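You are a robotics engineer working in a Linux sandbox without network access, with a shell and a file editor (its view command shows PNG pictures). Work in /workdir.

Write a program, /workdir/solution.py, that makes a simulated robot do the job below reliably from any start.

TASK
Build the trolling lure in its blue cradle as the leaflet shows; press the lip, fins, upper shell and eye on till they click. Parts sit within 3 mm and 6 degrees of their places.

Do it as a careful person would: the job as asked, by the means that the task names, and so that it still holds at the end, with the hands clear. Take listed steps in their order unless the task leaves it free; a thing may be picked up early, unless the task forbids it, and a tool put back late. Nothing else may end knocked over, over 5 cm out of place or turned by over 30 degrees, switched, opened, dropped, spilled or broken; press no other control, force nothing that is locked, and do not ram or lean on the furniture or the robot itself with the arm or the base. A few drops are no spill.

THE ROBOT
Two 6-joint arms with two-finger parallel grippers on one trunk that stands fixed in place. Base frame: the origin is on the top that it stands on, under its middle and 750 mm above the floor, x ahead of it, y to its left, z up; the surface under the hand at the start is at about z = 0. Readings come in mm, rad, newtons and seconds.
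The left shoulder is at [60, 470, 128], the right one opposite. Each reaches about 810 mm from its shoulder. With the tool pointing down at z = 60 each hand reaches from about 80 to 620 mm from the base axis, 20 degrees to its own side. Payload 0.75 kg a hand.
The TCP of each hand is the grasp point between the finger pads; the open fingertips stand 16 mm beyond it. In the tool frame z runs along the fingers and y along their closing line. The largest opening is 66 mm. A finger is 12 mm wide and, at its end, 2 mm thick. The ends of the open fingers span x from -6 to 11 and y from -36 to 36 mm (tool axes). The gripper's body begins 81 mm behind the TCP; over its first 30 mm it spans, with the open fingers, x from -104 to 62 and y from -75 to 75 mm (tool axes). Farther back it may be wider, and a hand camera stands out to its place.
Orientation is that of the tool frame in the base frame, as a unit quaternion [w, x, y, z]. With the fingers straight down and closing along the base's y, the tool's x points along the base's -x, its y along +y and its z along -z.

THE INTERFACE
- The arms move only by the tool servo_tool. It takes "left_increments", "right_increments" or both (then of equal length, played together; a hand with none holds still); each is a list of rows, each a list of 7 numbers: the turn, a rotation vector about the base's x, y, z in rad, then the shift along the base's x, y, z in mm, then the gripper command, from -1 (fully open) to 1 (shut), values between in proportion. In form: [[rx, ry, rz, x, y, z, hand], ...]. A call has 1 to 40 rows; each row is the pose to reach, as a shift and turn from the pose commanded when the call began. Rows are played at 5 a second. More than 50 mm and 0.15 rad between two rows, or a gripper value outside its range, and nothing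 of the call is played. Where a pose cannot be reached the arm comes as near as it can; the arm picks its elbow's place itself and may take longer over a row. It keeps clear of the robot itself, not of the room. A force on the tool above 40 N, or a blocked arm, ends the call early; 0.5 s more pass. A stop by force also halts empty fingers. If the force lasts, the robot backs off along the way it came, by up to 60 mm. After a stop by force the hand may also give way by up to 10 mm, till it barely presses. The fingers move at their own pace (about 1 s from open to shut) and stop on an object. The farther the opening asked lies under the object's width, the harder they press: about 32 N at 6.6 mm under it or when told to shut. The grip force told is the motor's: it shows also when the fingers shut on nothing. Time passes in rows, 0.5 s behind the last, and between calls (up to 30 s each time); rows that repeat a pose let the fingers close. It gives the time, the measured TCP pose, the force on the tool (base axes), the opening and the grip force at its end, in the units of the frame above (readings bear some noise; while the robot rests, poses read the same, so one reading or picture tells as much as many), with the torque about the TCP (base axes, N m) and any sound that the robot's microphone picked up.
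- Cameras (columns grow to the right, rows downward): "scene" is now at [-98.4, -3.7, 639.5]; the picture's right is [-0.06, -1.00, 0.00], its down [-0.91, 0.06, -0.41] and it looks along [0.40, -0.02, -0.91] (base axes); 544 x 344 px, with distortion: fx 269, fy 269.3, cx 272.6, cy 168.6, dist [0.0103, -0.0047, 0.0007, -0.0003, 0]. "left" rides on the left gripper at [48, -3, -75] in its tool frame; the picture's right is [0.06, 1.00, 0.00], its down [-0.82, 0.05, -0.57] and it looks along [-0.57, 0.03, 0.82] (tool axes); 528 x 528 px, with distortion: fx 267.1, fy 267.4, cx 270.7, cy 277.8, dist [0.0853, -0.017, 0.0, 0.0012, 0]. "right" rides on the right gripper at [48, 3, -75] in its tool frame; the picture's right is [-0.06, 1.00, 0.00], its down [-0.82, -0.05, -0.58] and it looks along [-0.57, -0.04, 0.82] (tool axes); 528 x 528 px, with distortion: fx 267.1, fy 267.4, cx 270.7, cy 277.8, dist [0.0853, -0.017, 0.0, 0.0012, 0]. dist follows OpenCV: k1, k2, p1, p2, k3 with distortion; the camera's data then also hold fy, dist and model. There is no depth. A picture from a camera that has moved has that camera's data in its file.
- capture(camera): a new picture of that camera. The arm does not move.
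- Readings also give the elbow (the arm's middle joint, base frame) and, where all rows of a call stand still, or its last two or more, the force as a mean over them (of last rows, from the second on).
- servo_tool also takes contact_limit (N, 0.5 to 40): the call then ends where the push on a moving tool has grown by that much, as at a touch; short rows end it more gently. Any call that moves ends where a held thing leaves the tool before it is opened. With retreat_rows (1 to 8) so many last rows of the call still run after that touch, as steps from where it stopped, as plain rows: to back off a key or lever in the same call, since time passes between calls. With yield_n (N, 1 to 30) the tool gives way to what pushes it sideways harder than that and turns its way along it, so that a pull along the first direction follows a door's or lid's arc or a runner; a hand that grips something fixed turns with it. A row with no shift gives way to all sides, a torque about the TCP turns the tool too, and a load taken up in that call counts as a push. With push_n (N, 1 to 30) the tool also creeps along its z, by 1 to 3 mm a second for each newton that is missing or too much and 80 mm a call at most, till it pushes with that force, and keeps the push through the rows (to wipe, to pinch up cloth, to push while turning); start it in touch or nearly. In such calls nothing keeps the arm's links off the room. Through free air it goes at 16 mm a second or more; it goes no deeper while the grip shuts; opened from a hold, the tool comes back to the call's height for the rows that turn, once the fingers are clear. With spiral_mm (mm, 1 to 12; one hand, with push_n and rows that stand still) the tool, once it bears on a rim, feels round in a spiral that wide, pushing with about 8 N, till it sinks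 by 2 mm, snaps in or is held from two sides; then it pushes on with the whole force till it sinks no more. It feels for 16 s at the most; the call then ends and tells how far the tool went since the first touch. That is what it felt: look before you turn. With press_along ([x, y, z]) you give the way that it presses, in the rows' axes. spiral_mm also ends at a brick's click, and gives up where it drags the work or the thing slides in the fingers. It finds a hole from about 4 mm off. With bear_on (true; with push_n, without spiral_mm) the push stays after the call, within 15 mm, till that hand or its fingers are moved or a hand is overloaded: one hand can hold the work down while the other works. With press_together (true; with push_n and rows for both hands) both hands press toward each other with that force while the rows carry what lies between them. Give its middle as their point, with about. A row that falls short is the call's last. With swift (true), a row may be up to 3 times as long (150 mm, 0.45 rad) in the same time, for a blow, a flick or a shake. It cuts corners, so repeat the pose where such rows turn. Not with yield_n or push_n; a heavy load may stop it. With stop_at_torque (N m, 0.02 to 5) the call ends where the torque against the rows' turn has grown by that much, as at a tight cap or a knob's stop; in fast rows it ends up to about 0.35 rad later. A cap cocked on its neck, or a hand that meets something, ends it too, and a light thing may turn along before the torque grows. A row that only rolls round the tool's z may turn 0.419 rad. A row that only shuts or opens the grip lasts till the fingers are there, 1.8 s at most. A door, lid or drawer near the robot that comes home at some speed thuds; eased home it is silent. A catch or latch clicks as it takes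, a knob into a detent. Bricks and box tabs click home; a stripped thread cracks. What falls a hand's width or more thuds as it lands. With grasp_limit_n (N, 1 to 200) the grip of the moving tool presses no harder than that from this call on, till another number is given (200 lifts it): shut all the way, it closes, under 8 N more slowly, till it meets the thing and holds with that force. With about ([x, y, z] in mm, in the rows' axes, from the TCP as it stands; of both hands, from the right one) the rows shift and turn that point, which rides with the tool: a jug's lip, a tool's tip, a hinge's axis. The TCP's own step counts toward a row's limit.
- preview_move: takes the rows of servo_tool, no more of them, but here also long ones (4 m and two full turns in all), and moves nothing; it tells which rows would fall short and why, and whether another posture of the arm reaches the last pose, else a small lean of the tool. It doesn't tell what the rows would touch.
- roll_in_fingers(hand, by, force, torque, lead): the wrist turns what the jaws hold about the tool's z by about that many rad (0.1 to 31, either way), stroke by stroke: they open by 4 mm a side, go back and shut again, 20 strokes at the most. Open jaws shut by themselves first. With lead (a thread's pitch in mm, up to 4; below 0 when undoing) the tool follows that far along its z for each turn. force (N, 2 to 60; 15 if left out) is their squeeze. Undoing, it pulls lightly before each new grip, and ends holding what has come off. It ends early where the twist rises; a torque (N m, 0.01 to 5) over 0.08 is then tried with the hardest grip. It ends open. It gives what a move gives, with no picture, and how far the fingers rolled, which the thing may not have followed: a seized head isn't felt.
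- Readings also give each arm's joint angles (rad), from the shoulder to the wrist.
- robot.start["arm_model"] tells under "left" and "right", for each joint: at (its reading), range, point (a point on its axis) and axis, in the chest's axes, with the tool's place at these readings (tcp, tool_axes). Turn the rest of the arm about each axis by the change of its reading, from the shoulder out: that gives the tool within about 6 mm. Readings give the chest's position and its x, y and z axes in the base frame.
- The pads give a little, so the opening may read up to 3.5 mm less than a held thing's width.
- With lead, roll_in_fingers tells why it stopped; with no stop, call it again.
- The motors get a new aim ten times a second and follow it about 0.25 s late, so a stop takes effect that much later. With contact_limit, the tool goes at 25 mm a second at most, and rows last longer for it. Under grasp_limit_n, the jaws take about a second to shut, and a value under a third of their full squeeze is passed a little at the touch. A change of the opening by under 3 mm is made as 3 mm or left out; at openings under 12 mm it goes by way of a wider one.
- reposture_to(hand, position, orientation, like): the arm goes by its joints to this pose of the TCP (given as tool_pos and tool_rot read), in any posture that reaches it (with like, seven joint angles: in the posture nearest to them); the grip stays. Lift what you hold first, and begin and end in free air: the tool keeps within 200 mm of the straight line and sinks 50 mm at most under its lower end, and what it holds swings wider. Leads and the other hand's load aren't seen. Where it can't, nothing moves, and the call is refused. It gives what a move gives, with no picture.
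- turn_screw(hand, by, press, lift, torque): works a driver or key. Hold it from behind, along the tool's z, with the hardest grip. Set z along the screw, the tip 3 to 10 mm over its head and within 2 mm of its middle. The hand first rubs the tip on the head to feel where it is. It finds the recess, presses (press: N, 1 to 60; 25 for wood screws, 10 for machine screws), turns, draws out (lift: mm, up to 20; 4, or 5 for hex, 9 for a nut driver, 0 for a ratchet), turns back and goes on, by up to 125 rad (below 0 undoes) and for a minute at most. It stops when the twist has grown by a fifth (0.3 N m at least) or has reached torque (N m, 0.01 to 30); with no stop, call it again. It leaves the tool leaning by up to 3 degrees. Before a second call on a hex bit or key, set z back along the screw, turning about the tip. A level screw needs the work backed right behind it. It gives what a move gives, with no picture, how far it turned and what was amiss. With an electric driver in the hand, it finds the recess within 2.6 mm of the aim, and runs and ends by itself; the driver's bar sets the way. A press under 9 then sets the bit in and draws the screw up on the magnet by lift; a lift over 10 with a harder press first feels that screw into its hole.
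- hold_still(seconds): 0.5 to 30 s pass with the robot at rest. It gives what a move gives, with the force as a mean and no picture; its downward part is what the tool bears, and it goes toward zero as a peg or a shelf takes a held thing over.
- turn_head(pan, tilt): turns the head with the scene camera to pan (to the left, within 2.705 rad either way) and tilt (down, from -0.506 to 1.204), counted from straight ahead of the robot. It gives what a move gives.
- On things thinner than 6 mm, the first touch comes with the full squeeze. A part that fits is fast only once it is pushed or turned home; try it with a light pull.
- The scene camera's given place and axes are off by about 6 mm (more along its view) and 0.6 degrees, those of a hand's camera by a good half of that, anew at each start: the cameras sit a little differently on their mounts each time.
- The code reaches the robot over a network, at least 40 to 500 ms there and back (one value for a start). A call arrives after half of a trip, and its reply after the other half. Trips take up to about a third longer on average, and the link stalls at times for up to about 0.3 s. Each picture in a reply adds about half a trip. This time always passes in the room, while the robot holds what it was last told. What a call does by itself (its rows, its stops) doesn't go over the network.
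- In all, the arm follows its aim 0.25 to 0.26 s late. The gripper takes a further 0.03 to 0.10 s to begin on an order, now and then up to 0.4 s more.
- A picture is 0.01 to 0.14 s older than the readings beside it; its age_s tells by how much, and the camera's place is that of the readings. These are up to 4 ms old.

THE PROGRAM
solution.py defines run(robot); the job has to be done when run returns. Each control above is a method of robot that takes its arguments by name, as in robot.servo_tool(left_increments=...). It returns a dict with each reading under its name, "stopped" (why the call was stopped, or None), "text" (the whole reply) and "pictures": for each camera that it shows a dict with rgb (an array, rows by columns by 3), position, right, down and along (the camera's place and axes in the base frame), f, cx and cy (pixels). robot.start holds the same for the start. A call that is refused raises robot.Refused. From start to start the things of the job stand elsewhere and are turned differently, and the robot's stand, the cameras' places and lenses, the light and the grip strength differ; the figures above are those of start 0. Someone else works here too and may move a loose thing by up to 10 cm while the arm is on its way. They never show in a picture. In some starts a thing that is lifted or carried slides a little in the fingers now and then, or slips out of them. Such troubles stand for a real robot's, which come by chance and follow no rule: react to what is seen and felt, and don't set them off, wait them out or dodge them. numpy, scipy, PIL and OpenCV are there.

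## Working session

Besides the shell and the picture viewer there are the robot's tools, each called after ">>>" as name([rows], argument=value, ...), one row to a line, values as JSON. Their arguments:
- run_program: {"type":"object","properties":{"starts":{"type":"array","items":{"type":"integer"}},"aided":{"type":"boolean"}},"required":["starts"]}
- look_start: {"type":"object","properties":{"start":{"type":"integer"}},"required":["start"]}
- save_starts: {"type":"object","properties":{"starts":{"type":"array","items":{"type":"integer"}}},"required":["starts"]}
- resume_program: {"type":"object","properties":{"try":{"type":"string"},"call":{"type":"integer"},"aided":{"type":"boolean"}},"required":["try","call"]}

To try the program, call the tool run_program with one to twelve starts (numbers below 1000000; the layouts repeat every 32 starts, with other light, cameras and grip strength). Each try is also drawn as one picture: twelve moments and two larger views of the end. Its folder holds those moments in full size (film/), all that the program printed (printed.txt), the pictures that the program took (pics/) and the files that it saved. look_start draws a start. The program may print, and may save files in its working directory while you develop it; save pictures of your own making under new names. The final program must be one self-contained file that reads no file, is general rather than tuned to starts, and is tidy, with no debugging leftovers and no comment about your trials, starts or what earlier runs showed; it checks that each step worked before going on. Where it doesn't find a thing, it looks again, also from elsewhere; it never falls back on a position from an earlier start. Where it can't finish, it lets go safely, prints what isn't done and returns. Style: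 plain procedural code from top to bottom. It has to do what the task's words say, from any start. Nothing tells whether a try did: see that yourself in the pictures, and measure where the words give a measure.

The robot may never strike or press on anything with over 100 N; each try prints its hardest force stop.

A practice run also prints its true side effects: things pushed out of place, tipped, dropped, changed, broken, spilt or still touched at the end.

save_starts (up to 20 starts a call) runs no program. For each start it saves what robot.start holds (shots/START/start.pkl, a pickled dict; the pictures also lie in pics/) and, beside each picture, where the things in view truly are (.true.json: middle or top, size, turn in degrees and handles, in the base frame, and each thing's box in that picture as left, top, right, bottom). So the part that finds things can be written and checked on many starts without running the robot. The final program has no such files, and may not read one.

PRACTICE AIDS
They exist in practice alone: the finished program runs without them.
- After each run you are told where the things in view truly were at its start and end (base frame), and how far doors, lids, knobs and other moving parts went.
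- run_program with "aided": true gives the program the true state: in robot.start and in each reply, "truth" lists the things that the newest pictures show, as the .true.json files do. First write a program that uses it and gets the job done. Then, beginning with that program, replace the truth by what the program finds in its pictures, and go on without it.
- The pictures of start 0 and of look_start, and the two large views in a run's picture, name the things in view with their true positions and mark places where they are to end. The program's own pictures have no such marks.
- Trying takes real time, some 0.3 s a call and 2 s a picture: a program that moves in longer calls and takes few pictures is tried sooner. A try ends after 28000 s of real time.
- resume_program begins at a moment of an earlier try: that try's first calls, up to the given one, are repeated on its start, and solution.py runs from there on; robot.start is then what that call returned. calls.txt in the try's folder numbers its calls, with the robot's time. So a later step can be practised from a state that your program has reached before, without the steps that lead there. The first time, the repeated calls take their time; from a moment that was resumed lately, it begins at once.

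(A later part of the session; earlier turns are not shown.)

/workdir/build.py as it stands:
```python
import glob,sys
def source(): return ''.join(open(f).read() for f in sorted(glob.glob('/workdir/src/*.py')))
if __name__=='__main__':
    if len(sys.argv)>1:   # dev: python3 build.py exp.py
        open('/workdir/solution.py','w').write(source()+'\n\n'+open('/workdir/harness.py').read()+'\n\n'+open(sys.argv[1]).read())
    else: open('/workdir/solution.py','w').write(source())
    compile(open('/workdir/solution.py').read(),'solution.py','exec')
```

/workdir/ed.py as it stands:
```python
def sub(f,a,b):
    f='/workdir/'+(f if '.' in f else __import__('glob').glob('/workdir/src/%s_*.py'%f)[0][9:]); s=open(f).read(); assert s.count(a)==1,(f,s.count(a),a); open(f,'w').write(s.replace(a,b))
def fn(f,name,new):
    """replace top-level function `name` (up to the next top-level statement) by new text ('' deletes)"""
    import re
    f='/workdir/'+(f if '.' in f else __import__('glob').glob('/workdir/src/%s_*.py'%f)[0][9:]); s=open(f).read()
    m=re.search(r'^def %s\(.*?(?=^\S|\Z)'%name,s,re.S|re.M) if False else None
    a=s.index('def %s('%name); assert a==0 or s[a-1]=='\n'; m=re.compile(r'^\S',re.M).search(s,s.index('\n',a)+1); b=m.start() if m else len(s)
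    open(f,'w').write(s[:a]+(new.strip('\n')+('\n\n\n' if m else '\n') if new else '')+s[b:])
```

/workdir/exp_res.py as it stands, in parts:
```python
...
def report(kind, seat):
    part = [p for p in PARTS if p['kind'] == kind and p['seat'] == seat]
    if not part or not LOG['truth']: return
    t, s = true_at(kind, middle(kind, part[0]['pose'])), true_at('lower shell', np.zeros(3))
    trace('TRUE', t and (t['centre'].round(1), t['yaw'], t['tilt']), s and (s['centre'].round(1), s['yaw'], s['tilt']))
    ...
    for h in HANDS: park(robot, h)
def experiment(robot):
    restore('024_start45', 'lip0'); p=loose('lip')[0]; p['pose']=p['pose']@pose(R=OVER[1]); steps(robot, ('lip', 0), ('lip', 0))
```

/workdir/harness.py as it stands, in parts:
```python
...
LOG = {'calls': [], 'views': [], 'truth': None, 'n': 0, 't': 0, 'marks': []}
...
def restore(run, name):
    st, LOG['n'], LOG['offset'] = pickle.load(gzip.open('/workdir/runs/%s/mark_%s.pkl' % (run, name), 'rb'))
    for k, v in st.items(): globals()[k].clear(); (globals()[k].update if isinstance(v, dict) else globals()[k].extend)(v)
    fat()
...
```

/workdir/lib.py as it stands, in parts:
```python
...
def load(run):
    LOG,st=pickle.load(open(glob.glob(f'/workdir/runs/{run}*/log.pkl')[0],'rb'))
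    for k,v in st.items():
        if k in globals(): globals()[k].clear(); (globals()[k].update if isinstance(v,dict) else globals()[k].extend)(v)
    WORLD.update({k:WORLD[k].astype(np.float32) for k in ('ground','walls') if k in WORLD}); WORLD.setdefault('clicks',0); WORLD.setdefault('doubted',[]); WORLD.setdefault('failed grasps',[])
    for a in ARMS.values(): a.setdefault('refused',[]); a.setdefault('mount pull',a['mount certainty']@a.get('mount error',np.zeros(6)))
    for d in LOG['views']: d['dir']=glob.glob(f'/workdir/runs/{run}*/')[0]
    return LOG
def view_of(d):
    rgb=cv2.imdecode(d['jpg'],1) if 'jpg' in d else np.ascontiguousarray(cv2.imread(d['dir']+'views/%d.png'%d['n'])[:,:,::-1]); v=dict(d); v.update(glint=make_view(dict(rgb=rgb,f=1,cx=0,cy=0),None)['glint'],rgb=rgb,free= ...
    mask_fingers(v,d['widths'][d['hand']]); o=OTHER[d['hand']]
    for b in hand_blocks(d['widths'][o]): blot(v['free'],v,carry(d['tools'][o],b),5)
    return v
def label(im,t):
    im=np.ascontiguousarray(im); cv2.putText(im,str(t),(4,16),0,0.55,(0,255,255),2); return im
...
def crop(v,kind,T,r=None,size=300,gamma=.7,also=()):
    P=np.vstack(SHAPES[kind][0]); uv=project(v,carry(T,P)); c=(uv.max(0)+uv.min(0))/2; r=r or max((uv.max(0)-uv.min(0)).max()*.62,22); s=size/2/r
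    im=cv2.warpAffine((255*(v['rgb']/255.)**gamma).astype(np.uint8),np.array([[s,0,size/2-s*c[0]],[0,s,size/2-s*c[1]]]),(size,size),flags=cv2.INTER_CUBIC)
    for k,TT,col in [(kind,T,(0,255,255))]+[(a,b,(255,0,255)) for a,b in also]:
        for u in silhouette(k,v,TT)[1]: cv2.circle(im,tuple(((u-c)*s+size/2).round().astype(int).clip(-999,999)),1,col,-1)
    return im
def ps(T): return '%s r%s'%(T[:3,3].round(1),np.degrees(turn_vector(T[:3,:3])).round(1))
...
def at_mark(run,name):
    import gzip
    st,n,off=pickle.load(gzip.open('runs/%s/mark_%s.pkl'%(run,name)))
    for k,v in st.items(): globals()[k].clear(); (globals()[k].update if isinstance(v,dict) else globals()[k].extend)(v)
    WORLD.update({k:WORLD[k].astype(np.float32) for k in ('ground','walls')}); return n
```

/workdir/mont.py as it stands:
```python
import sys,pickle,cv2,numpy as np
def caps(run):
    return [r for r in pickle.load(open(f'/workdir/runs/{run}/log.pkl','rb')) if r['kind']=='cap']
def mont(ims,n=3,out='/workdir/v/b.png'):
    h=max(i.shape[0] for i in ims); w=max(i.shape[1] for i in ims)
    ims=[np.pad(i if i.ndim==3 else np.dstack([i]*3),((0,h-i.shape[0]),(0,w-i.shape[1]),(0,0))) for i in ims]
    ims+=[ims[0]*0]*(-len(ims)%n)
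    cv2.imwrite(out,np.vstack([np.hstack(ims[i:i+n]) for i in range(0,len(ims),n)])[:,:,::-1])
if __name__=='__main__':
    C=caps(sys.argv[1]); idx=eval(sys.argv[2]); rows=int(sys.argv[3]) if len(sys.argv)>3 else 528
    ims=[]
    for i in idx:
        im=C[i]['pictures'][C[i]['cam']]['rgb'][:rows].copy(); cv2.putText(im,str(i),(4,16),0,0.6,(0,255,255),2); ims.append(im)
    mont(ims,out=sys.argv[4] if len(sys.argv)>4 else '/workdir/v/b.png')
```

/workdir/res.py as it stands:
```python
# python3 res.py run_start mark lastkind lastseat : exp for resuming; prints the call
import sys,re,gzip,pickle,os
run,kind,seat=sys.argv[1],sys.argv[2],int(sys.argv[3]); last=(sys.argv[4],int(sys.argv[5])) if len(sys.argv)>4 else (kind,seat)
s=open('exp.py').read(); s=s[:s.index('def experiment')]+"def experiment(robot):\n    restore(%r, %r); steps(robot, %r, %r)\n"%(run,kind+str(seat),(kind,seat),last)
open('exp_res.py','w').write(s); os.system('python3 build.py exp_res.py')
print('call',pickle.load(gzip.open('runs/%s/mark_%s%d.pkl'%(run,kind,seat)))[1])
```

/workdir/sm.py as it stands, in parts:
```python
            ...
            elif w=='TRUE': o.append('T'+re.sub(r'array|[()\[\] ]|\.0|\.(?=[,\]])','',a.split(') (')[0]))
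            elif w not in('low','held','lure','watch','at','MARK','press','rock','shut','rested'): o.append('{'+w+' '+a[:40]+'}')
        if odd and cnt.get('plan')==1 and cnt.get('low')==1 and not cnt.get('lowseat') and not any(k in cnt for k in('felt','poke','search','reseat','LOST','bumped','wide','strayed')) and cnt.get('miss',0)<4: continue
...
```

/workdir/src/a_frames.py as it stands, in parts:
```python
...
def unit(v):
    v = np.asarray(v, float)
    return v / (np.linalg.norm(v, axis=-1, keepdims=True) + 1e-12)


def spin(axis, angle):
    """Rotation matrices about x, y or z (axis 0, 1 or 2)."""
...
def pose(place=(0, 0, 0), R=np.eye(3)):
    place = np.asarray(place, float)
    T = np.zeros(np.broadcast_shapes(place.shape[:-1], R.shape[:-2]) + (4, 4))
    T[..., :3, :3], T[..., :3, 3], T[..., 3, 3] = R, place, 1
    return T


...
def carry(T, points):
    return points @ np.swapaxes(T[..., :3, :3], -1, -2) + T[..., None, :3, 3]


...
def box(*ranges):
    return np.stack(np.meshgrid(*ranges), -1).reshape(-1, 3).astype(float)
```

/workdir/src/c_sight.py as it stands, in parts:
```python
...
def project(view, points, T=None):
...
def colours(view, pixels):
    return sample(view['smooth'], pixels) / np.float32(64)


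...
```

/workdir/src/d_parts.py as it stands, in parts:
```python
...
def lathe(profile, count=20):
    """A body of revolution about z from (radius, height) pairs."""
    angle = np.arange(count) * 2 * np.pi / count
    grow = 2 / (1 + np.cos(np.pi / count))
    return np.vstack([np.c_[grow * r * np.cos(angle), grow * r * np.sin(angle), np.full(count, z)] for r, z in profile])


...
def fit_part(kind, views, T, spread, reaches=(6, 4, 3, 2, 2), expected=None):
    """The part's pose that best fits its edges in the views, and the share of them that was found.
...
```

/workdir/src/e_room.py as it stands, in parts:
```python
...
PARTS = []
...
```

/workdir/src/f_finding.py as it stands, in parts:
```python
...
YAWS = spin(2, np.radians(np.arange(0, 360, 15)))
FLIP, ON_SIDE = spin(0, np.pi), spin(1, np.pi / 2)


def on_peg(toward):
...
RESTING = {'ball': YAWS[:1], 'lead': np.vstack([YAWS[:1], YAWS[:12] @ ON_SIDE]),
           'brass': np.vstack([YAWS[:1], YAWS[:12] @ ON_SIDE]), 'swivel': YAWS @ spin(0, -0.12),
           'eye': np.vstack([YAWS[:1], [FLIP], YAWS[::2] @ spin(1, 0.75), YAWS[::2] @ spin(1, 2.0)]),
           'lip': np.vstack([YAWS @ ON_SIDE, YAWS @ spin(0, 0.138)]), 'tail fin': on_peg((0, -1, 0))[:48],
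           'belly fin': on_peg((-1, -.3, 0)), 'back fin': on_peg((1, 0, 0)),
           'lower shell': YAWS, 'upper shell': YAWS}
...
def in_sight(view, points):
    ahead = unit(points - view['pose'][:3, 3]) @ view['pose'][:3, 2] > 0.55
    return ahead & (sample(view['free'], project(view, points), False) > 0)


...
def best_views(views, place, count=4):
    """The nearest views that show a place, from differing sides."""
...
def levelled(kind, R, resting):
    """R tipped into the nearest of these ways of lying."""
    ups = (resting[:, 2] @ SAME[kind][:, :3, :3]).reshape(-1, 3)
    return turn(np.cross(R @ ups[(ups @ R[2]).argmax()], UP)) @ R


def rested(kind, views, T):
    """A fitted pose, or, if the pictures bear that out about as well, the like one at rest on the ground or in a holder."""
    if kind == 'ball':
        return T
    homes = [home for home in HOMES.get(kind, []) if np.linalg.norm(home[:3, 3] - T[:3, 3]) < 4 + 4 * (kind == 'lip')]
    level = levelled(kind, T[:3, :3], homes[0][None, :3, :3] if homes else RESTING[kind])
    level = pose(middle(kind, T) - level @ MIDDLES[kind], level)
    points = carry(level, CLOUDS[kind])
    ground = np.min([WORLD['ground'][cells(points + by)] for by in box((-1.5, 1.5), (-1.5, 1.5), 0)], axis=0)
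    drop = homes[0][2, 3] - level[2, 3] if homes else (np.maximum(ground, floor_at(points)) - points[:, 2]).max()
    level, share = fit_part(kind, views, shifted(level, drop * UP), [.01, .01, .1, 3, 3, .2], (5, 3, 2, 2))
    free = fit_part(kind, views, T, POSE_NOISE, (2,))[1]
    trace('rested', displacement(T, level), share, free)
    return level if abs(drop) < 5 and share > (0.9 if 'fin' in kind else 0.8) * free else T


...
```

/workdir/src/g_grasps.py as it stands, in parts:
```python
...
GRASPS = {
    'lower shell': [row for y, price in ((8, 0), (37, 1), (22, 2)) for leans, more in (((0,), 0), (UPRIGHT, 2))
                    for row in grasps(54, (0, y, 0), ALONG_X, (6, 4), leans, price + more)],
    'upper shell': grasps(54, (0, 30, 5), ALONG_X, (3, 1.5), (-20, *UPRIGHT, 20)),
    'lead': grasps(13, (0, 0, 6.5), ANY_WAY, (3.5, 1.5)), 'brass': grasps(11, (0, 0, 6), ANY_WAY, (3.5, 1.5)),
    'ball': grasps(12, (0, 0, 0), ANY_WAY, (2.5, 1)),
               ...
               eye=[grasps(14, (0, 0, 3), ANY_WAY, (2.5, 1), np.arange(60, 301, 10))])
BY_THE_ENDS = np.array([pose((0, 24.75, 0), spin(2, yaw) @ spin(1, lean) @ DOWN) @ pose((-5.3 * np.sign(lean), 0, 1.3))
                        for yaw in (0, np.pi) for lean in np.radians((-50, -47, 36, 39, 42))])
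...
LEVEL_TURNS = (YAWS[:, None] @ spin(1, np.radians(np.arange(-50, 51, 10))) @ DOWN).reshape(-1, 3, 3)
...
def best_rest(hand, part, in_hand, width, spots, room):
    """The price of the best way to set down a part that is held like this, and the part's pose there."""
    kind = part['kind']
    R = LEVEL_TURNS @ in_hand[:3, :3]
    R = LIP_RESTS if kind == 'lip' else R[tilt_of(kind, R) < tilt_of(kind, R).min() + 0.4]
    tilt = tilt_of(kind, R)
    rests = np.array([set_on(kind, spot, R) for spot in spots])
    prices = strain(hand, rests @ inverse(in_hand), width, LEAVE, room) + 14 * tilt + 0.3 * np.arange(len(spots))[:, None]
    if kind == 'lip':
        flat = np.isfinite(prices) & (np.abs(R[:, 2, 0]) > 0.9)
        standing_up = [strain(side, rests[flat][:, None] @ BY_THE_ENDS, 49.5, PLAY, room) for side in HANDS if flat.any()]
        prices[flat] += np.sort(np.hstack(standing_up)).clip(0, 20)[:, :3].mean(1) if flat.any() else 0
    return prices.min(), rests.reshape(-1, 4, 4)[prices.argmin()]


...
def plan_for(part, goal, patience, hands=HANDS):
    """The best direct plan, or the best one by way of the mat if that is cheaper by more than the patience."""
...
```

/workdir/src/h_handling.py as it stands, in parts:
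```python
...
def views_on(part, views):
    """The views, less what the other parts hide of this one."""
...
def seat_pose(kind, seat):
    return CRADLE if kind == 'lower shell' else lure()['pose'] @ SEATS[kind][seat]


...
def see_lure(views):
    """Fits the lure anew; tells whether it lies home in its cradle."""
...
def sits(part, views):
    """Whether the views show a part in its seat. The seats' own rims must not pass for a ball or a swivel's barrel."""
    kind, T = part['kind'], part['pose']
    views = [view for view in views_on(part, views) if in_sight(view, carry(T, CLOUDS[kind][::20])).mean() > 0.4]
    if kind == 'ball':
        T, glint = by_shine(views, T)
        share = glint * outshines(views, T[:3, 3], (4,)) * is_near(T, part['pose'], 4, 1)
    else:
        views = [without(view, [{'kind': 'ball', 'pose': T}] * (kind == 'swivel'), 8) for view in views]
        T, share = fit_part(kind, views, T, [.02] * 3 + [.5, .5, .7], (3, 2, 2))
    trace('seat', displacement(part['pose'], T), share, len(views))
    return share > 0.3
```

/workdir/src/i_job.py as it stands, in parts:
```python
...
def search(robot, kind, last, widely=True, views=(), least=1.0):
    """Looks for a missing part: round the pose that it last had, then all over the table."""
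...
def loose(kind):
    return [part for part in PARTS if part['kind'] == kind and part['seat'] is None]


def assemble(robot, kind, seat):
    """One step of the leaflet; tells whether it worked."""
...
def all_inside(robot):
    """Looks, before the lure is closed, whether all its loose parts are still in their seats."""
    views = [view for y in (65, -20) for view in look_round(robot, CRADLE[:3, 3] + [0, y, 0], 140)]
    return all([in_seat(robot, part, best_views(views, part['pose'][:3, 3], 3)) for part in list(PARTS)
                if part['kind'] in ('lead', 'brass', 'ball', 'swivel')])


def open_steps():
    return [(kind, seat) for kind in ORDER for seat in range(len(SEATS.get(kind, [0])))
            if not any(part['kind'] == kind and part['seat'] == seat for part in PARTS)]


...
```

```bash
cd /workdir; cat > t61.py <<'E'
exec(open('lib.py').read())
for run in ('030_start76','030_start40','024_start34'):
    L=load(run); last=None
    for d in L['views']:
        t=[(tuple((np.array(t['centre'])-L['offset']).astype(int)),t['tilt']) for t in d['truth'] if t['name']=='hook swivel' and abs(t['centre'][1]-L['offset'][1]-66)<5 and t['centre'][0]-L['offset'][0]<-80]
        if t and t!=last: print(run,d['n'],d['tag'],t); last=t
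E
python3 t61.py; sed -n '/===== swivel 1/,/===== swivel 2/p' runs/030_start76/trace.txt | cut -c1-150; grep -h -A0 "rested" runs/030_*/trace.txt | wc -l; for f in runs/030_*/trace.txt; do sed -n '/===== swivel 0/,/===== lip/p' $f | grep rested | sed 's/.*r\[//' | tr '\n' ';'; echo; done
```

```text
030_start76 520 ('swivel', 1) [((np.int64(-96), np.int64(66), np.int64(55)), 2)]
030_start76 530 ('swivel', 1) [((np.int64(-95), np.int64(66), np.int64(53)), 1)]
030_start76 540 ('swivel', 1) [((np.int64(-95), np.int64(65), np.int64(52)), 1)]
030_start76 541 ('swivel', 1) [((np.int64(-95), np.int64(65), np.int64(53)), 1)]
030_start76 552 ('swivel', 1) [((np.int64(-95), np.int64(67), np.int64(44)), 13)]
030_start76 631 ('lip', 0) [((np.int64(-95), np.int64(66), np.int64(44)), 11)]
030_start76 696 ('belly fin', 0) [((np.int64(-95), np.int64(67), np.int64(44)), 10)]
030_start76 744 ('back fin', 0) [((np.int64(-95), np.int64(67), np.int64(44)), 9)]
030_start76 776 ('tail fin', 0) [((np.int64(-95), np.int64(67), np.int64(44)), 8)]
030_start76 788 ('tail fin', 0) [((np.int64(-95), np.int64(67), np.int64(44)), 6)]
030_start76 822 ('upper shell', 0) [((np.int64(-95), np.int64(67), np.int64(44)), 5)]
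030_start76 856 ('upper shell', 0) [((np.int64(-95), np.int64(66), np.int64(44)), 0)]
030_start76 890 ('eye', 0) [((np.int64(-95), np.int64(67), np.int64(44)), 0)]
030_start76 909 ('eye', 0) [((np.int64(-95), np.int64(66), np.int64(44)), 0)]
030_start40 485 ('swivel', 1) [((np.int64(-97), np.int64(65), np.int64(64)), 1)]
030_start40 493 ('swivel', 1) [((np.int64(-95), np.int64(65), np.int64(51)), 3)]
030_start40 494 ('swivel', 1) [((np.int64(-95), np.int64(65), np.int64(52)), 3)]
030_start40 502 ('swivel', 1) [((np.int64(-94), np.int64(66), np.int64(44)), 3)]
030_start40 533 ('swivel', 2) [((np.int64(-94), np.int64(66), np.int64(44)), 2)]
030_start40 552 ('swivel', 2) [((np.int64(-94), np.int64(66), np.int64(44)), 0)]
030_start40 684 ('back fin', 0) [((np.int64(-94), np.int64(65), np.int64(44)), 0)]
030_start40 786 ('upper shell', 0) [((np.int64(-95), np.int64(65), np.int64(44)), 0)]
024_start34 486 ('swivel', 1) [((np.int64(-97), np.int64(66), np.int64(60)), 1)]
024_start34 498 ('swivel', 1) [((np.int64(-95), np.int64(67), np.int64(51)), 3)]
024_start34 504 ('swivel', 1) [((np.int64(-95), np.int64(66), np.int64(51)), 3)]
024_start34 513 ('swivel', 1) [((np.int64(-95), np.int64(65), np.int64(44)), 6)]
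024_start34 575 ('swivel', 2) [((np.int64(-95), np.int64(65), np.int64(44)), 2)]
024_start34 605 ('lip', 0) [((np.int64(-95), np.int64(65), np.int64(44)), 1)]
024_start34 646 ('lip', 0) [((np.int64(-95), np.int64(66), np.int64(44)), 0)]
024_start34 670 ('lip', 0) [((np.int64(-95), np.int64(66), np.int64(43)), 2)]
024_start34 715 ('lip', 0) [((np.int64(-95), np.int64(67), np.int64(44)), 0)]
024_start34 737 ('lip', 0) [((np.int64(-95), np.int64(66), np.int64(44)), 0)]
024_start34 874 ('tail fin', 0) [((np.int64(-95), np.int64(67), np.int64(44)), 0)]
024_start34 1407 ('eye', 0) [((np.int64(-95), np.int64(66), np.int64(44)), 0)]
500 ===== swivel 1
500 MARK swivel1 852
500 plan right swivel@[ 21.9 -35.4 23.1] s0.79 False 1.83
507 confirm swivel@[ 21.9 -35.4 23.1] s0.79 swivel@[ 22.1 -35.6 22.8] s0.64
507 rested [ 0. -0.1 0.5] r[ 2. 5.3 -0.1] 0.64 0.64
513 at right [-0.2 -0.4 0.4] r[ 0.3 0.1 -0.1] lean 0 1.70
514 shut 8.50
515 lifted 8.50
518 watch left 15864 239 [-0.02 -0.92 -0.39] 0.42
521 lure [-71.7 1.7 44.2] r[ 0. -0.1 0. ] 0.74
521 held [-0.3 0.6 -0.2] r[-1.1 -1.1 -1.2] 0.44
521 miss [ 1.1 -1.2 -3.1] r[ 0.5 0.2 -1.1]
531 lure [-71.7 1.8 44.1] r[ 0.2 -0.5 0.1] 0.74
531 held [-0.3 0.2 0.3] r[-0.7 0.6 0.1] 0.49
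531 miss [-0.1 -0.8 -0.9] r[-0.3 -0.7 -1. ]
541 lure [-71.7 1.7 44. ] r[ 0.1 -0.4 -0. ] 0.73
541 held [-0.3 -0.2 0.2] r[-0.6 0.9 -0.2] 0.47
541 miss [ 0. -0.4 -0.1] r[-1.1 -1.5 -1.2]
547 low [1.03 0.21 0.82] [0.4 4.5 8.7]
553 lure [-71.8 2.5 44.4] r[0. 0.2 0.1] 0.85
553 seat [-0.1 -0.1 0.1] r[ 0. -0.1 -0.1] 0.43 2
553 TRUE (array([-95., 67., 44.]), 180.0, 13) (array([-72., 3., 34.]), -90.0, 0)
553 ===== swivel 2
643
 2. 0.9 -0.2] 0.51 0.51; 2.2 0.2 -0.3] 0.61 0.64;1.6 2.8 0. ] 0.63 0.66;
 0.6 0.2 -0.1] 0.53 0.53; 8.7 -20.4 3.7] 0.57 0.60;0.3 0.3 0.1] 0.50 0.50;0.4 1.8 0.3] 0.50 0.49;-5.2 -6.6 1.5] 0.35 0.44; 0.6 -32.1 3.4] 0.60 0.77; 0.6 -31.1 2.8] 0.59 0.76; 0.7 -31.8 3. ] 0.58 0.74; 0. -32.7 2.9] 0.57 0.75; 0.5 -32.5 2.9] 0.57 0.74; 0.4 -33.4 3.1] 0.58 0.75; 0.6 -32.6 3.1] 0.58 0.77; 0.7 -32.8 2.7] 0.57 0.77; 0.2 -32.7 2.6] 0.57 0.77; 0.6 -32.6 2.7] 0.57 0.76; 0.7 -32.7 2.9] 0.57 0.76; 0.6 -32.8 2.7] 0.57 0.77; 0.1 -32.9 2.9] 0.58 0.76; 0.6 -33. 2.7] 0.56 0.77; 0.5 -33.3 2.7] 0.57 0.76; -0.1 -31.9 3. ] 0.60 0.76; -0. -32.5 2.7] 0.58 0.77; 0.8 -33.1 2.5] 0.57 0.77; 0.4 -33.1 2.9] 0.58 0.77; 0.3 -31.5 2.7] 0.59 0.77; -0.5 -32.4 2.6] 0.58 0.77; 0.1 -32.7 2.7] 0.56 0.76; -0.1 -32.3 2.7] 0.56 0.76;
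 0. -0.3 0. ] 0.54 0.54; 1. 2.1 -0.1] 0.68 0.69;1.4 9.2 0.2] 0.68 0.70;
 0.7 -2.7 0.1] 0.69 0.69;-0.1 -0.3 -0. ] 0.62 0.62; 0.4 0.4 -0. ] 0.62 0.62;
 1. 1.4 -0.4] 0.54 0.54; 1.5 -4.5 -0. ] 0.69 0.71; 1.1 -2.6 -0. ] 0.71 0.72;
 1.9 0.9 -0.2] 0.56 0.57; 1.4 6.6 -0.1] 0.59 0.59; 0.8 -2.6 -0. ] 0.69 0.69;
 1.2 4.2 -0.2] 0.73 0.74; 3.8 -2.7 -0.5] 0.61 0.63;0.3 3.6 0.1] 0.68 0.68;
 2.4 -0.6 0.5] 0.60 0.61;1.1 1.1 0.1] 0.70 0.71; 0.9 -2.6 0.4] 0.66 0.68; 0.9 26. 0.4] 0.64 0.78; 2.3 27.7 -0. ] 0.57 0.66;
-0. -3.9 0. ] 0.52 0.51; 1.3 0.3 -0. ] 0.65 0.66;-1. 1.3 0.7] 0.51 0.50;
 1.4 -0.5 0. ] 0.55 0.55; 2. 5.3 -0.1] 0.64 0.64; 1.4 -3.5 -0. ] 0.64 0.68;
1.7 1.6 0.3] 0.61 0.63; 0.5 -0.6 0. ] 0.50 0.50; 1.7 5.1 -0.1] 0.70 0.73;
 3.7 4.8 -0.5] 0.49 0.52; 1.5 1.6 -0. ] 0.64 0.66;-0.6 -0.7 -0.2] 0.50 0.50;
```

```bash
cd /workdir; cat > e70.py <<'E'
exec(open('ed.py').read())
sub('f',"""FLIP, ON_SIDE = spin(0, np.pi), spin(1, np.pi / 2)
""","""FLIP, ON_SIDE = spin(0, np.pi), spin(1, np.pi / 2)
ROLLS = spin(1, np.radians((0, 30, -30, 60, -60, 90)))      # a swivel's barrel lies on any of its flats
""")
sub('f',"""           'brass': np.vstack([YAWS[:1], YAWS[:12] @ ON_SIDE]), 'swivel': YAWS @ spin(0, -0.12),
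""","""           'brass': np.vstack([YAWS[:1], YAWS[:12] @ ON_SIDE]),
           'swivel': np.vstack([YAWS @ spin(0, 0.16 * abs(roll[0, 2]) - 0.12) @ roll for roll in ROLLS]),
""")
sub('f',"""    level = levelled(kind, T[:3, :3], homes[0][None, :3, :3] if homes else RESTING[kind])
""","""    ways = homes[0][:3, :3] @ ROLLS[:None if kind == 'swivel' else 1] if homes else RESTING[kind]
    level = levelled(kind, T[:3, :3], ways)
""")
sub('g',"""BY_THE_ENDS = np.array(""","""TURNING['swivel'] = [[(pose(R=roll) @ T, width, price) for T, width, price in GRASPS['swivel']] for roll in ROLLS[1:]]
BY_THE_ENDS = np.array(""")
sub('g',"""    R = LEVEL_TURNS @ in_hand[:3, :3]
""","""    R = np.vstack([LEVEL_TURNS @ spin(0, cant) for cant in np.radians((0, 30, -30))[:3 if kind == 'swivel' else 1]])
    R = R @ in_hand[:3, :3]
""")
sub('h',"""        T, share = fit_part(kind, views, T, [.02] * 3 + [.5, .5, .7], (3, 2, 2))
    trace('seat'""","""        share, *rolled = [fit_part(kind, views, T @ pose(R=roll), [.02] * 3 + [.5, .5, .7], (3, 2, 2))[1]
                          for roll in ROLLS[:None if kind == 'swivel' else 1]]
        trace('rolled', np.round([share, *rolled], 2))
        share *= 1.22 * share > max(rolled, default=0)
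    trace('seat'""")
E
python3 e70.py; sed -i "s/'shut','rested')/'shut','rested','rolled')/" sm.py
cat > t62.py <<'E'
exec(open('lib.py').read())
def trace(*a): pass
n=at_mark('030_start36','swivel2'); L=pickle.load(open('runs/030_start36/log.pkl','rb'))[0]
d=[d for d in L['views'] if d['tag']==('swivel',2)][-1]; PARTS[:]=d['parts']
d=[d for d in L['views'] if d['tag']==('swivel',2) and any(p['kind']=='swivel' and p['seat'] is None for p in d['parts'])][-1]; PARTS[:]=d['parts']
p=loose('swivel')[0]; print(ps(p['pose']))
p['pose']=pose(p['pose'][:3,3],levelled('swivel',p['pose'][:3,:3],RESTING['swivel'])); print(ps(p['pose']))
t=time.time(); plan=plan_for(p,seat_pose('swivel',2),9); print(time.time()-t,plan['price'],plan['hand'],ps(plan['tool']),plan['rest'] is not None and ps(plan['rest']))
E
python3 t62.py
```

```text
[  0.7 106.   15.2] r[-7.1  0.3  5.2]
[  0.7 106.   15.2] r[-6.9 -0.3  5.2]
0.07472014427185059 7.623949676518098 left [  0.7 105.9  14.5] r[ 129.4 -118.1    7.8] False
```

```bash
cd /workdir; cat >> t62.py <<'E'
for r in (30,-30,60,90):
    q=dict(p,pose=pose(p['pose'][:3,3],levelled('swivel',p['pose'][:3,:3]@spin(1,np.radians(r)),RESTING['swivel']))); PARTS[:]=[x for x in PARTS if x['kind']!='swivel' or x['seat'] is not None]+[q]
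    t=time.time(); plan=plan_for(q,seat_pose('swivel',2),9); print(r,round(time.time()-t,1),plan['price'],plan.get('hand'),ps(plan['tool']),plan['rest'] is not None and ps(plan['rest']))
E
python3 t62.py; python3 res.py 030_start36 swivel 2
```

```text
[  0.7 106.   15.2] r[-7.1  0.3  5.2]
[  0.7 106.   15.2] r[-6.9 -0.3  5.2]
0.07540225982666016 7.623949676518098 left [  0.7 105.9  14.5] r[ 129.4 -118.1    7.8] False
30 0.3 15.771576429347885 left [  0.7 105.9  14.5] r[ 131.8 -120.3    2.6] [58.5 22.  15.5] r[ -0.  -0. -90.]
-30 0.3 15.771576429347887 left [  0.7 105.9  14.5] r[ 131.8 -120.3    2.6] [81.5 22.  15.5] r[ 0.  0. 90.]
60 0.4 26.062447228010335 left [  0.7 105.9  14.5] r[116.7 127.9  -9.1] [65.2 11.7 15.7] r[ 14.7  27.2 -22.1]
90 0.9 33.190921875458685 left [  0.7 105.9  14.5] r[117.4 128.6  -7.9] [81.3 21.  15.8] r[-83.8  99.8  57.6]
call 500
```

>>> resume_program(try="030_start36", call=500, aided=true)

```text
start 36: the program ran to its end; ended at 1118 s after 121 calls; force stops 0; side effects: none; picture: runs/031_start36/film.png
truly, at the start (base frame, mm): lower lure shell middle [318.0, 129.0, 24.0], turned -90.0 degrees; lead ballast weight middle [300.0, 257.0, 21.0], turned 109.0 degrees; lead ballast weight middle [138.0, 299.0, 21.0], turned -150.0 degrees; brass ballast weight middle [197.0, 195.0, 20.0], turned 141.0 degrees; brass ballast weight middle [81.0, 162.0, 20.0], turned -64.0 degrees; rattle ball middle [270.0, 148.0, 16.0], turned -160.0 degrees; rattle ball middle [371.0, -59.0, 6.0], turned -145.0 degrees; hook swivel middle [240.0, 88.0, 23.0], turned -90.0 degrees; hook swivel middle [240.0, 26.0, 23.0], turned -90.0 degrees; hook swivel middle [240.0, -36.0, 23.0], turned -90.0 degrees; diving lip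 middle [246.0, -133.0, 31.0], turned -130.0 degrees; tail fin middle [137.0, -259.0, 14.0], turned -82.0 degrees; back fin middle [237.0, -316.0, 9.0], turned -174.0 degrees; belly fin middle [66.0, -97.0, 9.0], turned -144.0 degrees; upper lure shell middle [318.0, -140.0, 30.0], turned -90.0 degrees; lure eye middle [308.0, -289.0, 17.0], turned -43.0 degrees
truly, at the end (base frame, mm): lower lure shell middle [146.0, 2.0, 34.0], turned -90.0 degrees; lead ballast weight middle [136.0, 42.0, 44.0], turned 80.0 degrees; lead ballast weight middle [136.0, 17.0, 44.0], turned -164.0 degrees; brass ballast weight middle [139.0, -29.0, 44.0], turned 116.0 degrees; brass ballast weight middle [137.0, -6.0, 44.0], turned -64.0 degrees; rattle ball middle [157.0, 37.0, 44.0], turned 122.0 degrees; rattle ball middle [157.0, 62.0, 44.0], turned -175.0 degrees; rattle ball middle [156.0, 10.0, 44.0], turned 5.0 degrees; hook swivel middle [130.0, -51.0, 44.0], turned -180.0 degrees; hook swivel middle [148.0, 103.0, 44.0], turned 90.0 degrees; hook swivel middle [123.0, 66.0, 44.0], turned 179.0 degrees; diving lip middle [246.0, -133.0, 31.0], turned -130.0 degrees; tail fin middle [137.0, -259.0, 14.0], turned -82.0 degrees; back fin middle [237.0, -316.0, 9.0], turned -174.0 degrees; belly fin middle [66.0, -97.0, 9.0], turned -143.0 degrees; upper lure shell middle [318.0, -140.0, 30.0], turned -90.0 degrees
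calls 621 pics 24 sim t 1117 real 178 cpu 14
```

```bash
cd /workdir; cut -c1-150 runs/031_start36/trace.txt
```

```text
500 ===== swivel 2
500 MARK swivel2 0
500 plan left swivel@[ -0.4 117.3 13.8] s0.59 False 10.86
509 confirm swivel@[ -0.4 117.3 13.8] s0.59 swivel@[ -0.7 116.5 13.8] s0.44
509 rested [ 0.2 -0.2 1.4] r[-5.9 -4.8 1. ] 0.33 0.44
509 plan left swivel@[ -0.7 116.5 13.8] s0.59 False inf
513 rested [-0.1 0. 0.3] r[-1.8 -2.8 -0.1] 0.75 0.78
513 plan left swivel@[ -1.3 117.2 14.7] s0.78 True 33.52
520 confirm swivel@[ -1.3 117.2 14.7] s0.78 swivel@[ -1.1 117.2 14.9] s0.71
520 rested [-0.1 -0.1 0.5] r[-2.8 -2.9 -0.8] 0.64 0.71
529 at left [-0.2 1.9 -1. ] r[-0.6 -0.2 -0.7] lean 29 33.38
530 shut 8.60
531 lifted 8.60
539 down [-0.6 -0.8 -0.9] r[-0.4 -0.4 -0.5] [-0.5 0.7 9.9]
547 rested [-0. 0.1 0.6] r[-5.3 -1.2 -0.3] 0.68 0.73
547 plan left swivel@[69.5 20.6 14.6] s0.73 True 15.90
553 confirm swivel@[69.5 20.6 14.6] s0.73 swivel@[69.4 20.4 14.7] s0.62
553 rested [-0.1 -0. 0.5] r[-3.7 -1.6 -0.1] 0.55 0.62
559 at left [ 0.4 -0.2 0.8] r[-0.2 -0.5 -1. ] lean 1 15.82
560 shut 8.60
561 lifted 8.60
570 down [0.6 0.4 0.5] r[-1.2 -0.5 0.1] [ 0.6 -0.7 8. ]
578 rested [0.3 0.1 0.2] r[-6.7 5.8 -1.1] 0.64 0.71
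578 plan right swivel@[71. 5.5 13.9] s0.72 False 2.07
587 confirm swivel@[71. 5.5 13.9] s0.72 swivel@[71. 5.6 15. ] s0.61
587 rested [ 0.1 -0. 0.4] r[3.8 8.1 0.2] 0.43 0.61
595 at right [-0.2 -0.3 -0.3] r[ 0.6 0.1 -0.2] lean 4 1.75
596 shut 8.60
597 lifted 8.60
600 watch left 15840 239 [-0.3 -0.86 -0.42] 0.33
603 lure [-71.8 1.7 44. ] r[-0. -0.1 -0. ] 0.80
603 held [ 0.2 0.3 -0.2] r[ 0.1 -2.1 -0.7] 0.54
603 miss [ 0.9 0.9 -13.9] r[ 0.1 1.5 -0.6]
610 lure [-71.8 1.6 43.9] r[-0. -0.1 -0. ] 0.79
610 held [ 0.1 0.3 -1.1] r[ 0. 0.8 -0.7] 0.58
610 miss [-0.1 -0.4 -0.6] r[-1.1 1.2 -1.3]
613 low [0.65 0.03 1.99] [ 0.2 -0.5 10.2]
619 lure [-71.9 1.5 43.9] r[-0.1 0.1 -0. ] 0.80
619 rolled [0.3 0.4 0.2] r[34.4 27.5 32.7]
619 seat [0. 0. 0.] r[ 0. -0. 0.] 0.60 2
619 TRUE (array([-88., -51., 44.]), -180.0, 180) (array([-72., 2., 34.]), -90.0, 0)
```

```bash
cd /workdir; cat > t61.py <<'E'
exec(open('lib.py').read())
for run in ('031_start36',):
    L=load(run); last=None
    for d in L['views']:
        t=[((np.array(t['centre'])-L['offset']).astype(int).tolist(),t['yaw'],t['tilt']) for t in d['truth'] if t['name']=='hook swivel' and t['centre'][0]-L['offset'][0]>-30]
        if t and t!=last: print(run,d['n'],d['tag'],t); last=t
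E
python3 t61.py
```

```text
031_start36 505 ('swivel', 2) [([-1, 118, 15], 102.0, 150)]
031_start36 545 ('swivel', 2) [([69, 21, 15], 61.0, 150)]
031_start36 576 ('swivel', 2) [([71, 6, 15], 2.0, 180)]
```

```bash
cd /workdir; cat > e71.py <<'E'
exec(open('ed.py').read())
sub('f',"""           'brass': np.vstack([YAWS[:1], YAWS[:12] @ ON_SIDE]),
           'swivel': np.vstack([YAWS @ spin(0, 0.16 * abs(roll[0, 2]) - 0.12) @ roll for roll in ROLLS]),
""","""           'brass': np.vstack([YAWS[:1], YAWS[:12] @ ON_SIDE]), 'swivel': np.vstack(YAWS @ ROLLS[:, None]),
""")
sub('h',"trace('rolled', np.round([share, *rolled], 2))","trace('rolled', np.round([share, *rolled], 2).tolist())")
E
python3 e71.py; python3 res.py 030_start46 'lip' 0; cat exp_res.py | tail -3; python3 - <<'E'
s=open('/workdir/exp_res.py').read(); s=s[:s.index('def experiment')]+"""def experiment(robot):
    restore('030_start46', 'lip0'); LOG['tag'] = ('swivel', 2); trace('===== all inside')
    for _ in range(2):
        print(all_inside(robot), open_steps()[:2])
        if open_steps()[0][0] != 'swivel': break
        assemble(robot, *open_steps()[0]); report('swivel', 2)
"""
open('/workdir/exp_res.py','w').write(s)
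E
python3 build.py exp_res.py
```

```text
call 603
    for h in HANDS: park(robot, h)
def experiment(robot):
    restore('030_start46', 'lip0'); steps(robot, ('lip', 0), ('lip', 0))
```

>>> resume_program(try="030_start46", call=603, aided=true)

```text
start 46: the program ran to its end; ended at 990 s after 10 calls; force stops 0; side effects: none; picture: runs/032_start46/film.png
truly, at the start (base frame, mm): lower lure shell middle [318.0, 129.0, 24.0], turned -90.0 degrees; lead ballast weight middle [99.0, 239.0, 21.0], turned -161.0 degrees; lead ballast weight middle [191.0, 292.0, 21.0], turned 26.0 degrees; brass ballast weight middle [252.0, 284.0, 20.0], turned 167.0 degrees; brass ballast weight middle [283.0, 304.0, 20.0], turned -131.0 degrees; rattle ball middle [293.0, 187.0, 16.0], turned -167.0 degrees; rattle ball middle [268.0, 131.0, 16.0], turned -41.0 degrees; hook swivel middle [240.0, 88.0, 23.0], turned -90.0 degrees; hook swivel middle [240.0, 26.0, 23.0], turned -90.0 degrees; hook swivel middle [240.0, -36.0, 23.0], turned -90.0 degrees; diving lip middle [247.0, -142.0, 26.0], turned 141.0 degrees; tail fin middle [161.0, -263.0, 19.0], turned 178.0 degrees; back fin middle [192.0, -358.0, 4.0], turned -16.0 degrees; belly fin middle [63.0, -172.0, 9.0], turned -139.0 degrees; upper lure shell middle [318.0, -140.0, 30.0], turned -90.0 degrees; lure eye middle [270.0, -333.0, 7.0], turned 124.0 degrees
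truly, at the end (base frame, mm): lower lure shell middle [146.0, 2.0, 34.0], turned -90.0 degrees; lead ballast weight middle [136.0, 42.0, 44.0], turned -160.0 degrees; lead ballast weight middle [136.0, 18.0, 44.0], turned -4.0 degrees; brass ballast weight middle [137.0, -6.0, 44.0], turned 137.0 degrees; brass ballast weight middle [139.0, -28.0, 44.0], turned -178.0 degrees; rattle ball middle [157.0, 37.0, 44.0], turned 150.0 degrees; rattle ball middle [156.0, 10.0, 44.0], turned -127.0 degrees; rattle ball middle [156.0, 63.0, 44.0], turned -55.0 degrees; hook swivel middle [123.0, 67.0, 44.0], turned -180.0 degrees; hook swivel middle [148.0, 104.0, 44.0], turned 89.0 degrees; hook swivel middle [130.0, -50.0, 44.0], turned 179.0 degrees; diving lip middle [247.0, -142.0, 26.0], turned 141.0 degrees; tail fin middle [162.0, -263.0, 19.0], turned 178.0 degrees; back fin middle [192.0, -358.0, 4.0], turned -16.0 degrees; belly fin middle [63.0, -172.0, 9.0], turned -139.0 degrees; upper lure shell middle [318.0, -140.0, 30.0], turned -90.0 degrees
True [('lip', 0), ('belly fin', 0)]
calls 613 pics 4 sim t 990 real 19 cpu 3
```

```bash
cd /workdir; cut -c1-150 runs/032_start46/trace.txt; cat > t63.py <<'E'
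exec(open('lib.py').read())
L=load('032_start46'); p=[p for p in PARTS if p['kind']=='swivel' and p['seat']==2][0]
print([t['tilt'] for t in L['truth'] if t['name']=='hook swivel'])
ims=[]
for d in L['views']:
    v=view_of(d); 
    if in_sight(v,p['pose'][None,:3,3]).all():
        for r in (0,30): ims.append(label(crop(views_on(p,[v])[0],'swivel',p['pose']@pose(R=spin(1,np.radians(r))),size=380),'%d r%d'%(d['n'],r)))
mont(ims,4)
E
python3 t63.py
```

```text
603 ===== all inside
613 rolled [0.54, 0.48, 0.54, 0.34, 0.43, 0.24]
613 seat [0. 0. 0.] r[0. 0. 0.] 0.54 3
613 rolled [0.57, 0.49, 0.48, 0.48, 0.45, 0.56]
613 seat [0. 0. 0.] r[ 0. -0. 0.] 0.57 3
613 rolled [0.51]
613 seat [0. 0. 0.] r[0. 0. 0.] 0.51 3
613 rolled [0.47]
613 seat [0. 0. 0.] r[0. 0. 0.] 0.47 3
613 seat [-1. 1. 0.] r[0. 0. 0.] 0.87 2
613 seat [-1.5 0.5 0. ] r[0. 0. 0.] 0.87 2
613 rolled [0.69]
613 seat [0. 0. 0.] r[0. 0. 0.] 0.69 2
613 rolled [0.76]
613 seat [0. 0. 0.] r[0. 0. 0.] 0.76 3
613 seat [-1.5 0. 0. ] r[0. 0. 0.] 0.91 3
613 rolled [0.42, 0.51, 0.37, 0.41, 0.32, 0.28]
613 seat [0. 0. 0.] r[ 0. -0. 0.] 0.42 2
[0, 0, 30]
```

View /workdir/v/b.png

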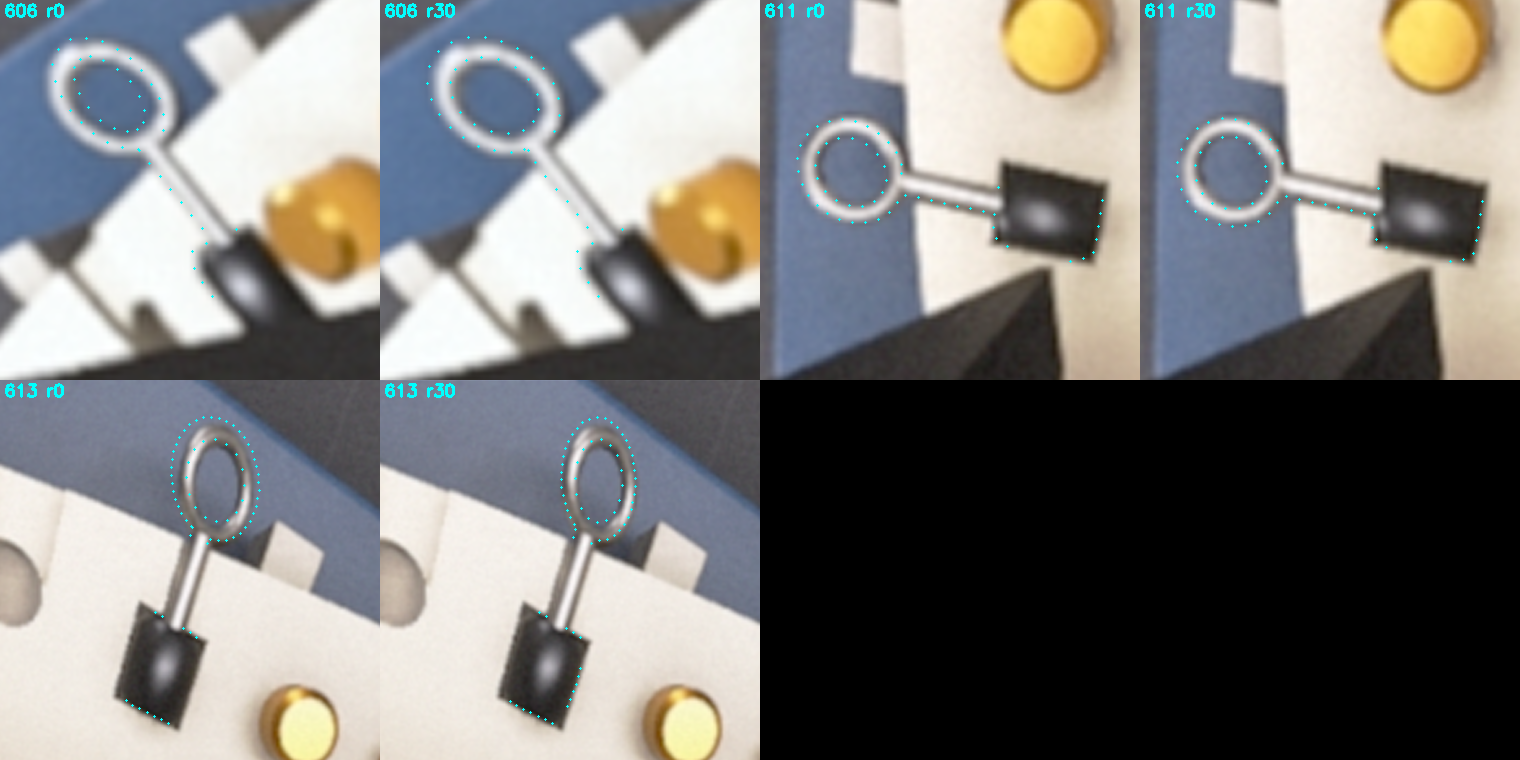

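```bash
cd /workdir; cat > t64.py <<'E'
exec(open('lib.py').read())
import re
RR=spin(1,np.radians((-60,-45,-30,-15,0,15,30,45,60,90)))
def ring_scores(views,T,rad=4.9):
    total=0
    ring=lathe([(rad,0)],24)+[0,23,0]; ring=ring[ring[:,1]>19.5]
    for view in views:
        scale=view['f']/np.linalg.norm(view['pose'][:3,3]-carry(T,ring).mean(0)) if 'f' in view else 267/np.linalg.norm(view['pose'][:3,3]-carry(T,ring).mean(0))
        if not in_sight(view,carry(T,ring)).mean()>.8: continue
        at=project(view,carry(T@pose(R=RR),ring))
        full=lambda a:a
        tang=np.gradient(at,axis=1); 
        out=unit(at-project(view,carry(T,np.array([[0,23,0.]]))))
        at=at[:,None]+box(np.arange(-1.5,1.6,.25),np.arange(-1.5,1.6,.25),0)[:,None,:2]*scale
        lum=lambda p:np.log(colours(view,p).mean(-1)+12)
        m,a,b=lum(at),lum(at+1.6*scale*out[:,None]),lum(at-1.6*scale*out[:,None])
        s=np.clip(np.minimum(m-a,m-b),0,.6)
        total=total+s.mean(-1).max(-1)
    return total
def show(name,true,views,T):
    s=ring_scores(views,T)
    if np.ndim(s): print(name,true,(s/s.max()*100).astype(int),'%.2f'%s.max(),'<<<<' if s.argmax() not in(3,4,5) else '')
L=load('032_start46'); views=[view_of(d) for d in L['views']]
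for p in PARTS:
    if p['kind']=='swivel': show('32 %d'%p['seat'],'',best_views(views,p['pose'][:3,3],3),p['pose'])
for f in sorted(glob.glob('runs/030_*/trace.txt')+glob.glob('runs/02[4-6]_*/trace.txt')):
    run=f.split('/')[1]; s=open(f).read()
    try: L=load(run)
    except Exception as e: continue
    if not os.path.isdir('runs/%s/views'%run): continue
    for blk in re.split(r'(?m)^(?=\d+ =====)',s)[1:]:
        if 'swivel' not in blk.split('\n')[0]: continue
        m=re.findall(r'(?m)^(\d+) seat ',blk); t=re.search(r'TRUE \(array\(.*?\), \S+, (\d+)\)',blk)
        if not m or not t: continue
        n=int(m[-1]); V=[d for d in L['views'] if d['n']<=n][-2:]; PARTS[:]=V[-1]['parts']; seat=V[-1]['tag'][1]
        p=[p for p in PARTS if p['kind']=='swivel' and p['seat']==seat]
        if not p: continue
        p=p[0]; views=[view_of(d) for d in V]; see_lure(views)
        show('%s %s %d'%(run[1:3],run[-2:],seat),t.group(1),views,p['pose'])
E
python3 t64.py
```

```text
32 0  [ 36  52  66  92 100  88  62  47  34  28] 0.97 
32 1  [ 43  53  64  76 100  67  56  44  38  45] 1.39 
32 2  [ 26  40  57  59  70  82 100  71  49  17] 0.81 <<<<
24 32 0 0 [ 55  61  73  93 100  86  68  56  40  32] 0.65 
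24 32 1 0 [ 55  60  57  83 100  92  64  50  42  40] 0.73 
24 32 2 2 [ 43  51  50  75 100  83  65  48  43  26] 0.93 
24 34 0 0 [ 48  56  72  95 100  89  65  54  43  32] 0.51 
24 34 1 6 [ 45  46  54  78 100  92  63  50  39  35] 0.75 
24 34 2 0 [ 36  39  46  76 100  77  51  40  33  24] 0.99 
24 35 0 0 [ 43  49  63  87 100  75  60  55  41  36] 0.79 
24 35 1 0 [ 40  40  59  73 100  69  41  34  42  32] 1.06 
24 35 2 0 [ 47  36  40  69 100  73  56  34  35  41] 0.95 
24 39 0 0 [ 39  51  63  80 100  89  65  50  42  36] 0.61 
24 39 1 0 [ 40  54  65  89 100  83  56  58  43  29] 0.80 
24 39 2 0 [ 40  49  61  77 100  74  51  47  34  30] 1.06 
24 41 0 0 [ 48  55  60  78 100  79  66  51  40  33] 0.62 
24 41 1 0 [ 38  47  60  76 100  67  49  43  39  39] 1.00 
24 41 2 0 [ 35  47  57  87 100  82  55  50  45  26] 0.85 
24 43 0 0 [ 36  43  54  81 100  75  53  53  51  30] 0.83 
24 43 1 0 [ 42  45  52  74 100  75  64  50  52  47] 1.05 
24 43 2 0 [ 47  45  55  81 100  83  60  44  36  37] 0.91 
24 45 0 0 [ 44  54  63  74 100  77  58  48  36  35] 0.67 
24 45 1 0 [ 33  39  54  74 100  67  44  38  50  35] 1.14 
24 45 2 0 [ 44  43  54  75 100  80  65  51  41  33] 0.88 
24 46 0 0 [ 50  68  78  95 100  87  66  56  44  36] 0.51 
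24 46 1 0 [ 34  44  57  84 100  79  49  40  33  32] 0.84 
24 46 2 1 [ 50  44  49  72 100  72  54  41  35  32] 0.74 
24 47 0 0 [ 48  76  87 100  99  98  71  62  46  34] 0.54 
24 47 1 0 [ 18  22  36  48 100  36  18  18  42  45] 0.32 
24 47 2 0 [ 45  59  72  90 100  85  60  58  42  27] 0.76 
24 69 0 0 [ 42  54  65  87 100  88  61  49  38  31] 0.66 
24 69 1 0 [ 40  42  42  42 100  47  18  17  32  53] 0.23 
24 69 2 0 [ 42  53  58  90 100  91  69  52  46  24] 0.70 
24 72 0 0 [ 37  49  76  87 100  69  58  56  46  30] 0.61 
24 72 1 0 [ 31  42  49  72 100  74  55  45  31  28] 0.99 
24 72 2 0 [ 39  44  54  77 100  83  61  49  36  38] 0.79 
30 33 0 0 [ 56  72  80  97 100  96  72  63  45  37] 0.61 
30 33 1 0 [ 39  51  61  78 100  76  52  40  42  36] 0.88 
30 33 2 0 [ 29  40  53  69 100  74  49  38  49  35] 0.85 
30 36 0 0 [ 52  67  75  92 100  86  65  48  37  30] 0.56 
30 36 1 0 [ 40  47  60  84 100  77  51  41  40  27] 0.76 
30 37 0 0 [ 59  81  91  98 100  95  69  66  42  37] 0.50 
30 37 1 0 [ 37  48  60  82 100  75  49  41  39  34] 0.59 
30 37 2 0 [ 34  50  50  72 100  79  60  46  32  23] 0.88 
30 38 0 0 [ 41  43  51  73 100  71  55  40  29  25] 1.08 
30 38 1 0 [ 39  50  54  92 100  91  72  56  53  31] 0.64 
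30 38 2 0 [ 38  47  50  80 100  83  66  50  38  24] 0.90 
30 40 0 0 [ 40  61  89  98 100  83  63  60  51  34] 0.56 
30 40 1 3 [ 34  39  55  73 100  80  58  48  31  29] 0.89 
30 40 2 0 [ 35  42  53  76 100  82  60  46  36  34] 0.86 
30 44 0 0 [ 45  66  75  96 100  93  62  53  36  25] 0.58 
30 44 1 0 [ 39  50  53  78 100  84  52  46  36  28] 0.68 
30 44 2 0 [ 39  39  46  70 100  78  67  49  40  37] 0.90 
30 45 0 0 [ 41  52  57  82 100  76  55  45  39  29] 0.82 
30 45 1 0 [ 27  38  49  74 100  71  47  41  38  22] 1.04 
30 45 2 0 [ 41  47  55  71 100  77  63  51  42  38] 0.87 
30 46 0 0 [ 36  65  68  89 100  88  65  56  35  30] 0.58 
30 46 1 0 [ 37  45  56  83 100  78  52  42  33  35] 0.81 
30 46 2 30 [ 46  54  57  46  44  62 100  57  46  29] 0.73 <<<<
30 47 0 0 [ 44  68  79  89 100  92  64  51  44  33] 0.59 
30 47 1 0 [ 42  45  64  83 100  76  54  47  37  33] 0.77 
30 47 2 0 [ 45  55  79  89 100  85  60  57  36  27] 0.75 
30 76 0 0 [ 47  64  74  97 100  96  65  49  33  24] 0.63 
30 76 1 13 [ 44  63  66 100  97  92  78  62  55  29] 0.41 
30 76 2 0 [ 41  39  46  74 100  74  53  43  36  37] 0.92 
30 77 0 0 [ 42  47  52  79 100  81  63  53  39  29] 0.87 
30 77 1 0 [ 42  47  58  83 100  76  49  41  48  27] 0.72 
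30 77 2 0 [ 46  38  45  65 100  68  54  41  31  31] 0.96 
30 79 0 0 [ 57  72  80  99 100  95  66  59  44  35] 0.58 
30 79 1 0 [ 16  18  32  46 100  32  13  17  31  27] 0.21 
30 79 2 0 [ 35  55  72  87 100  79  54  52  37  25] 0.82 
```

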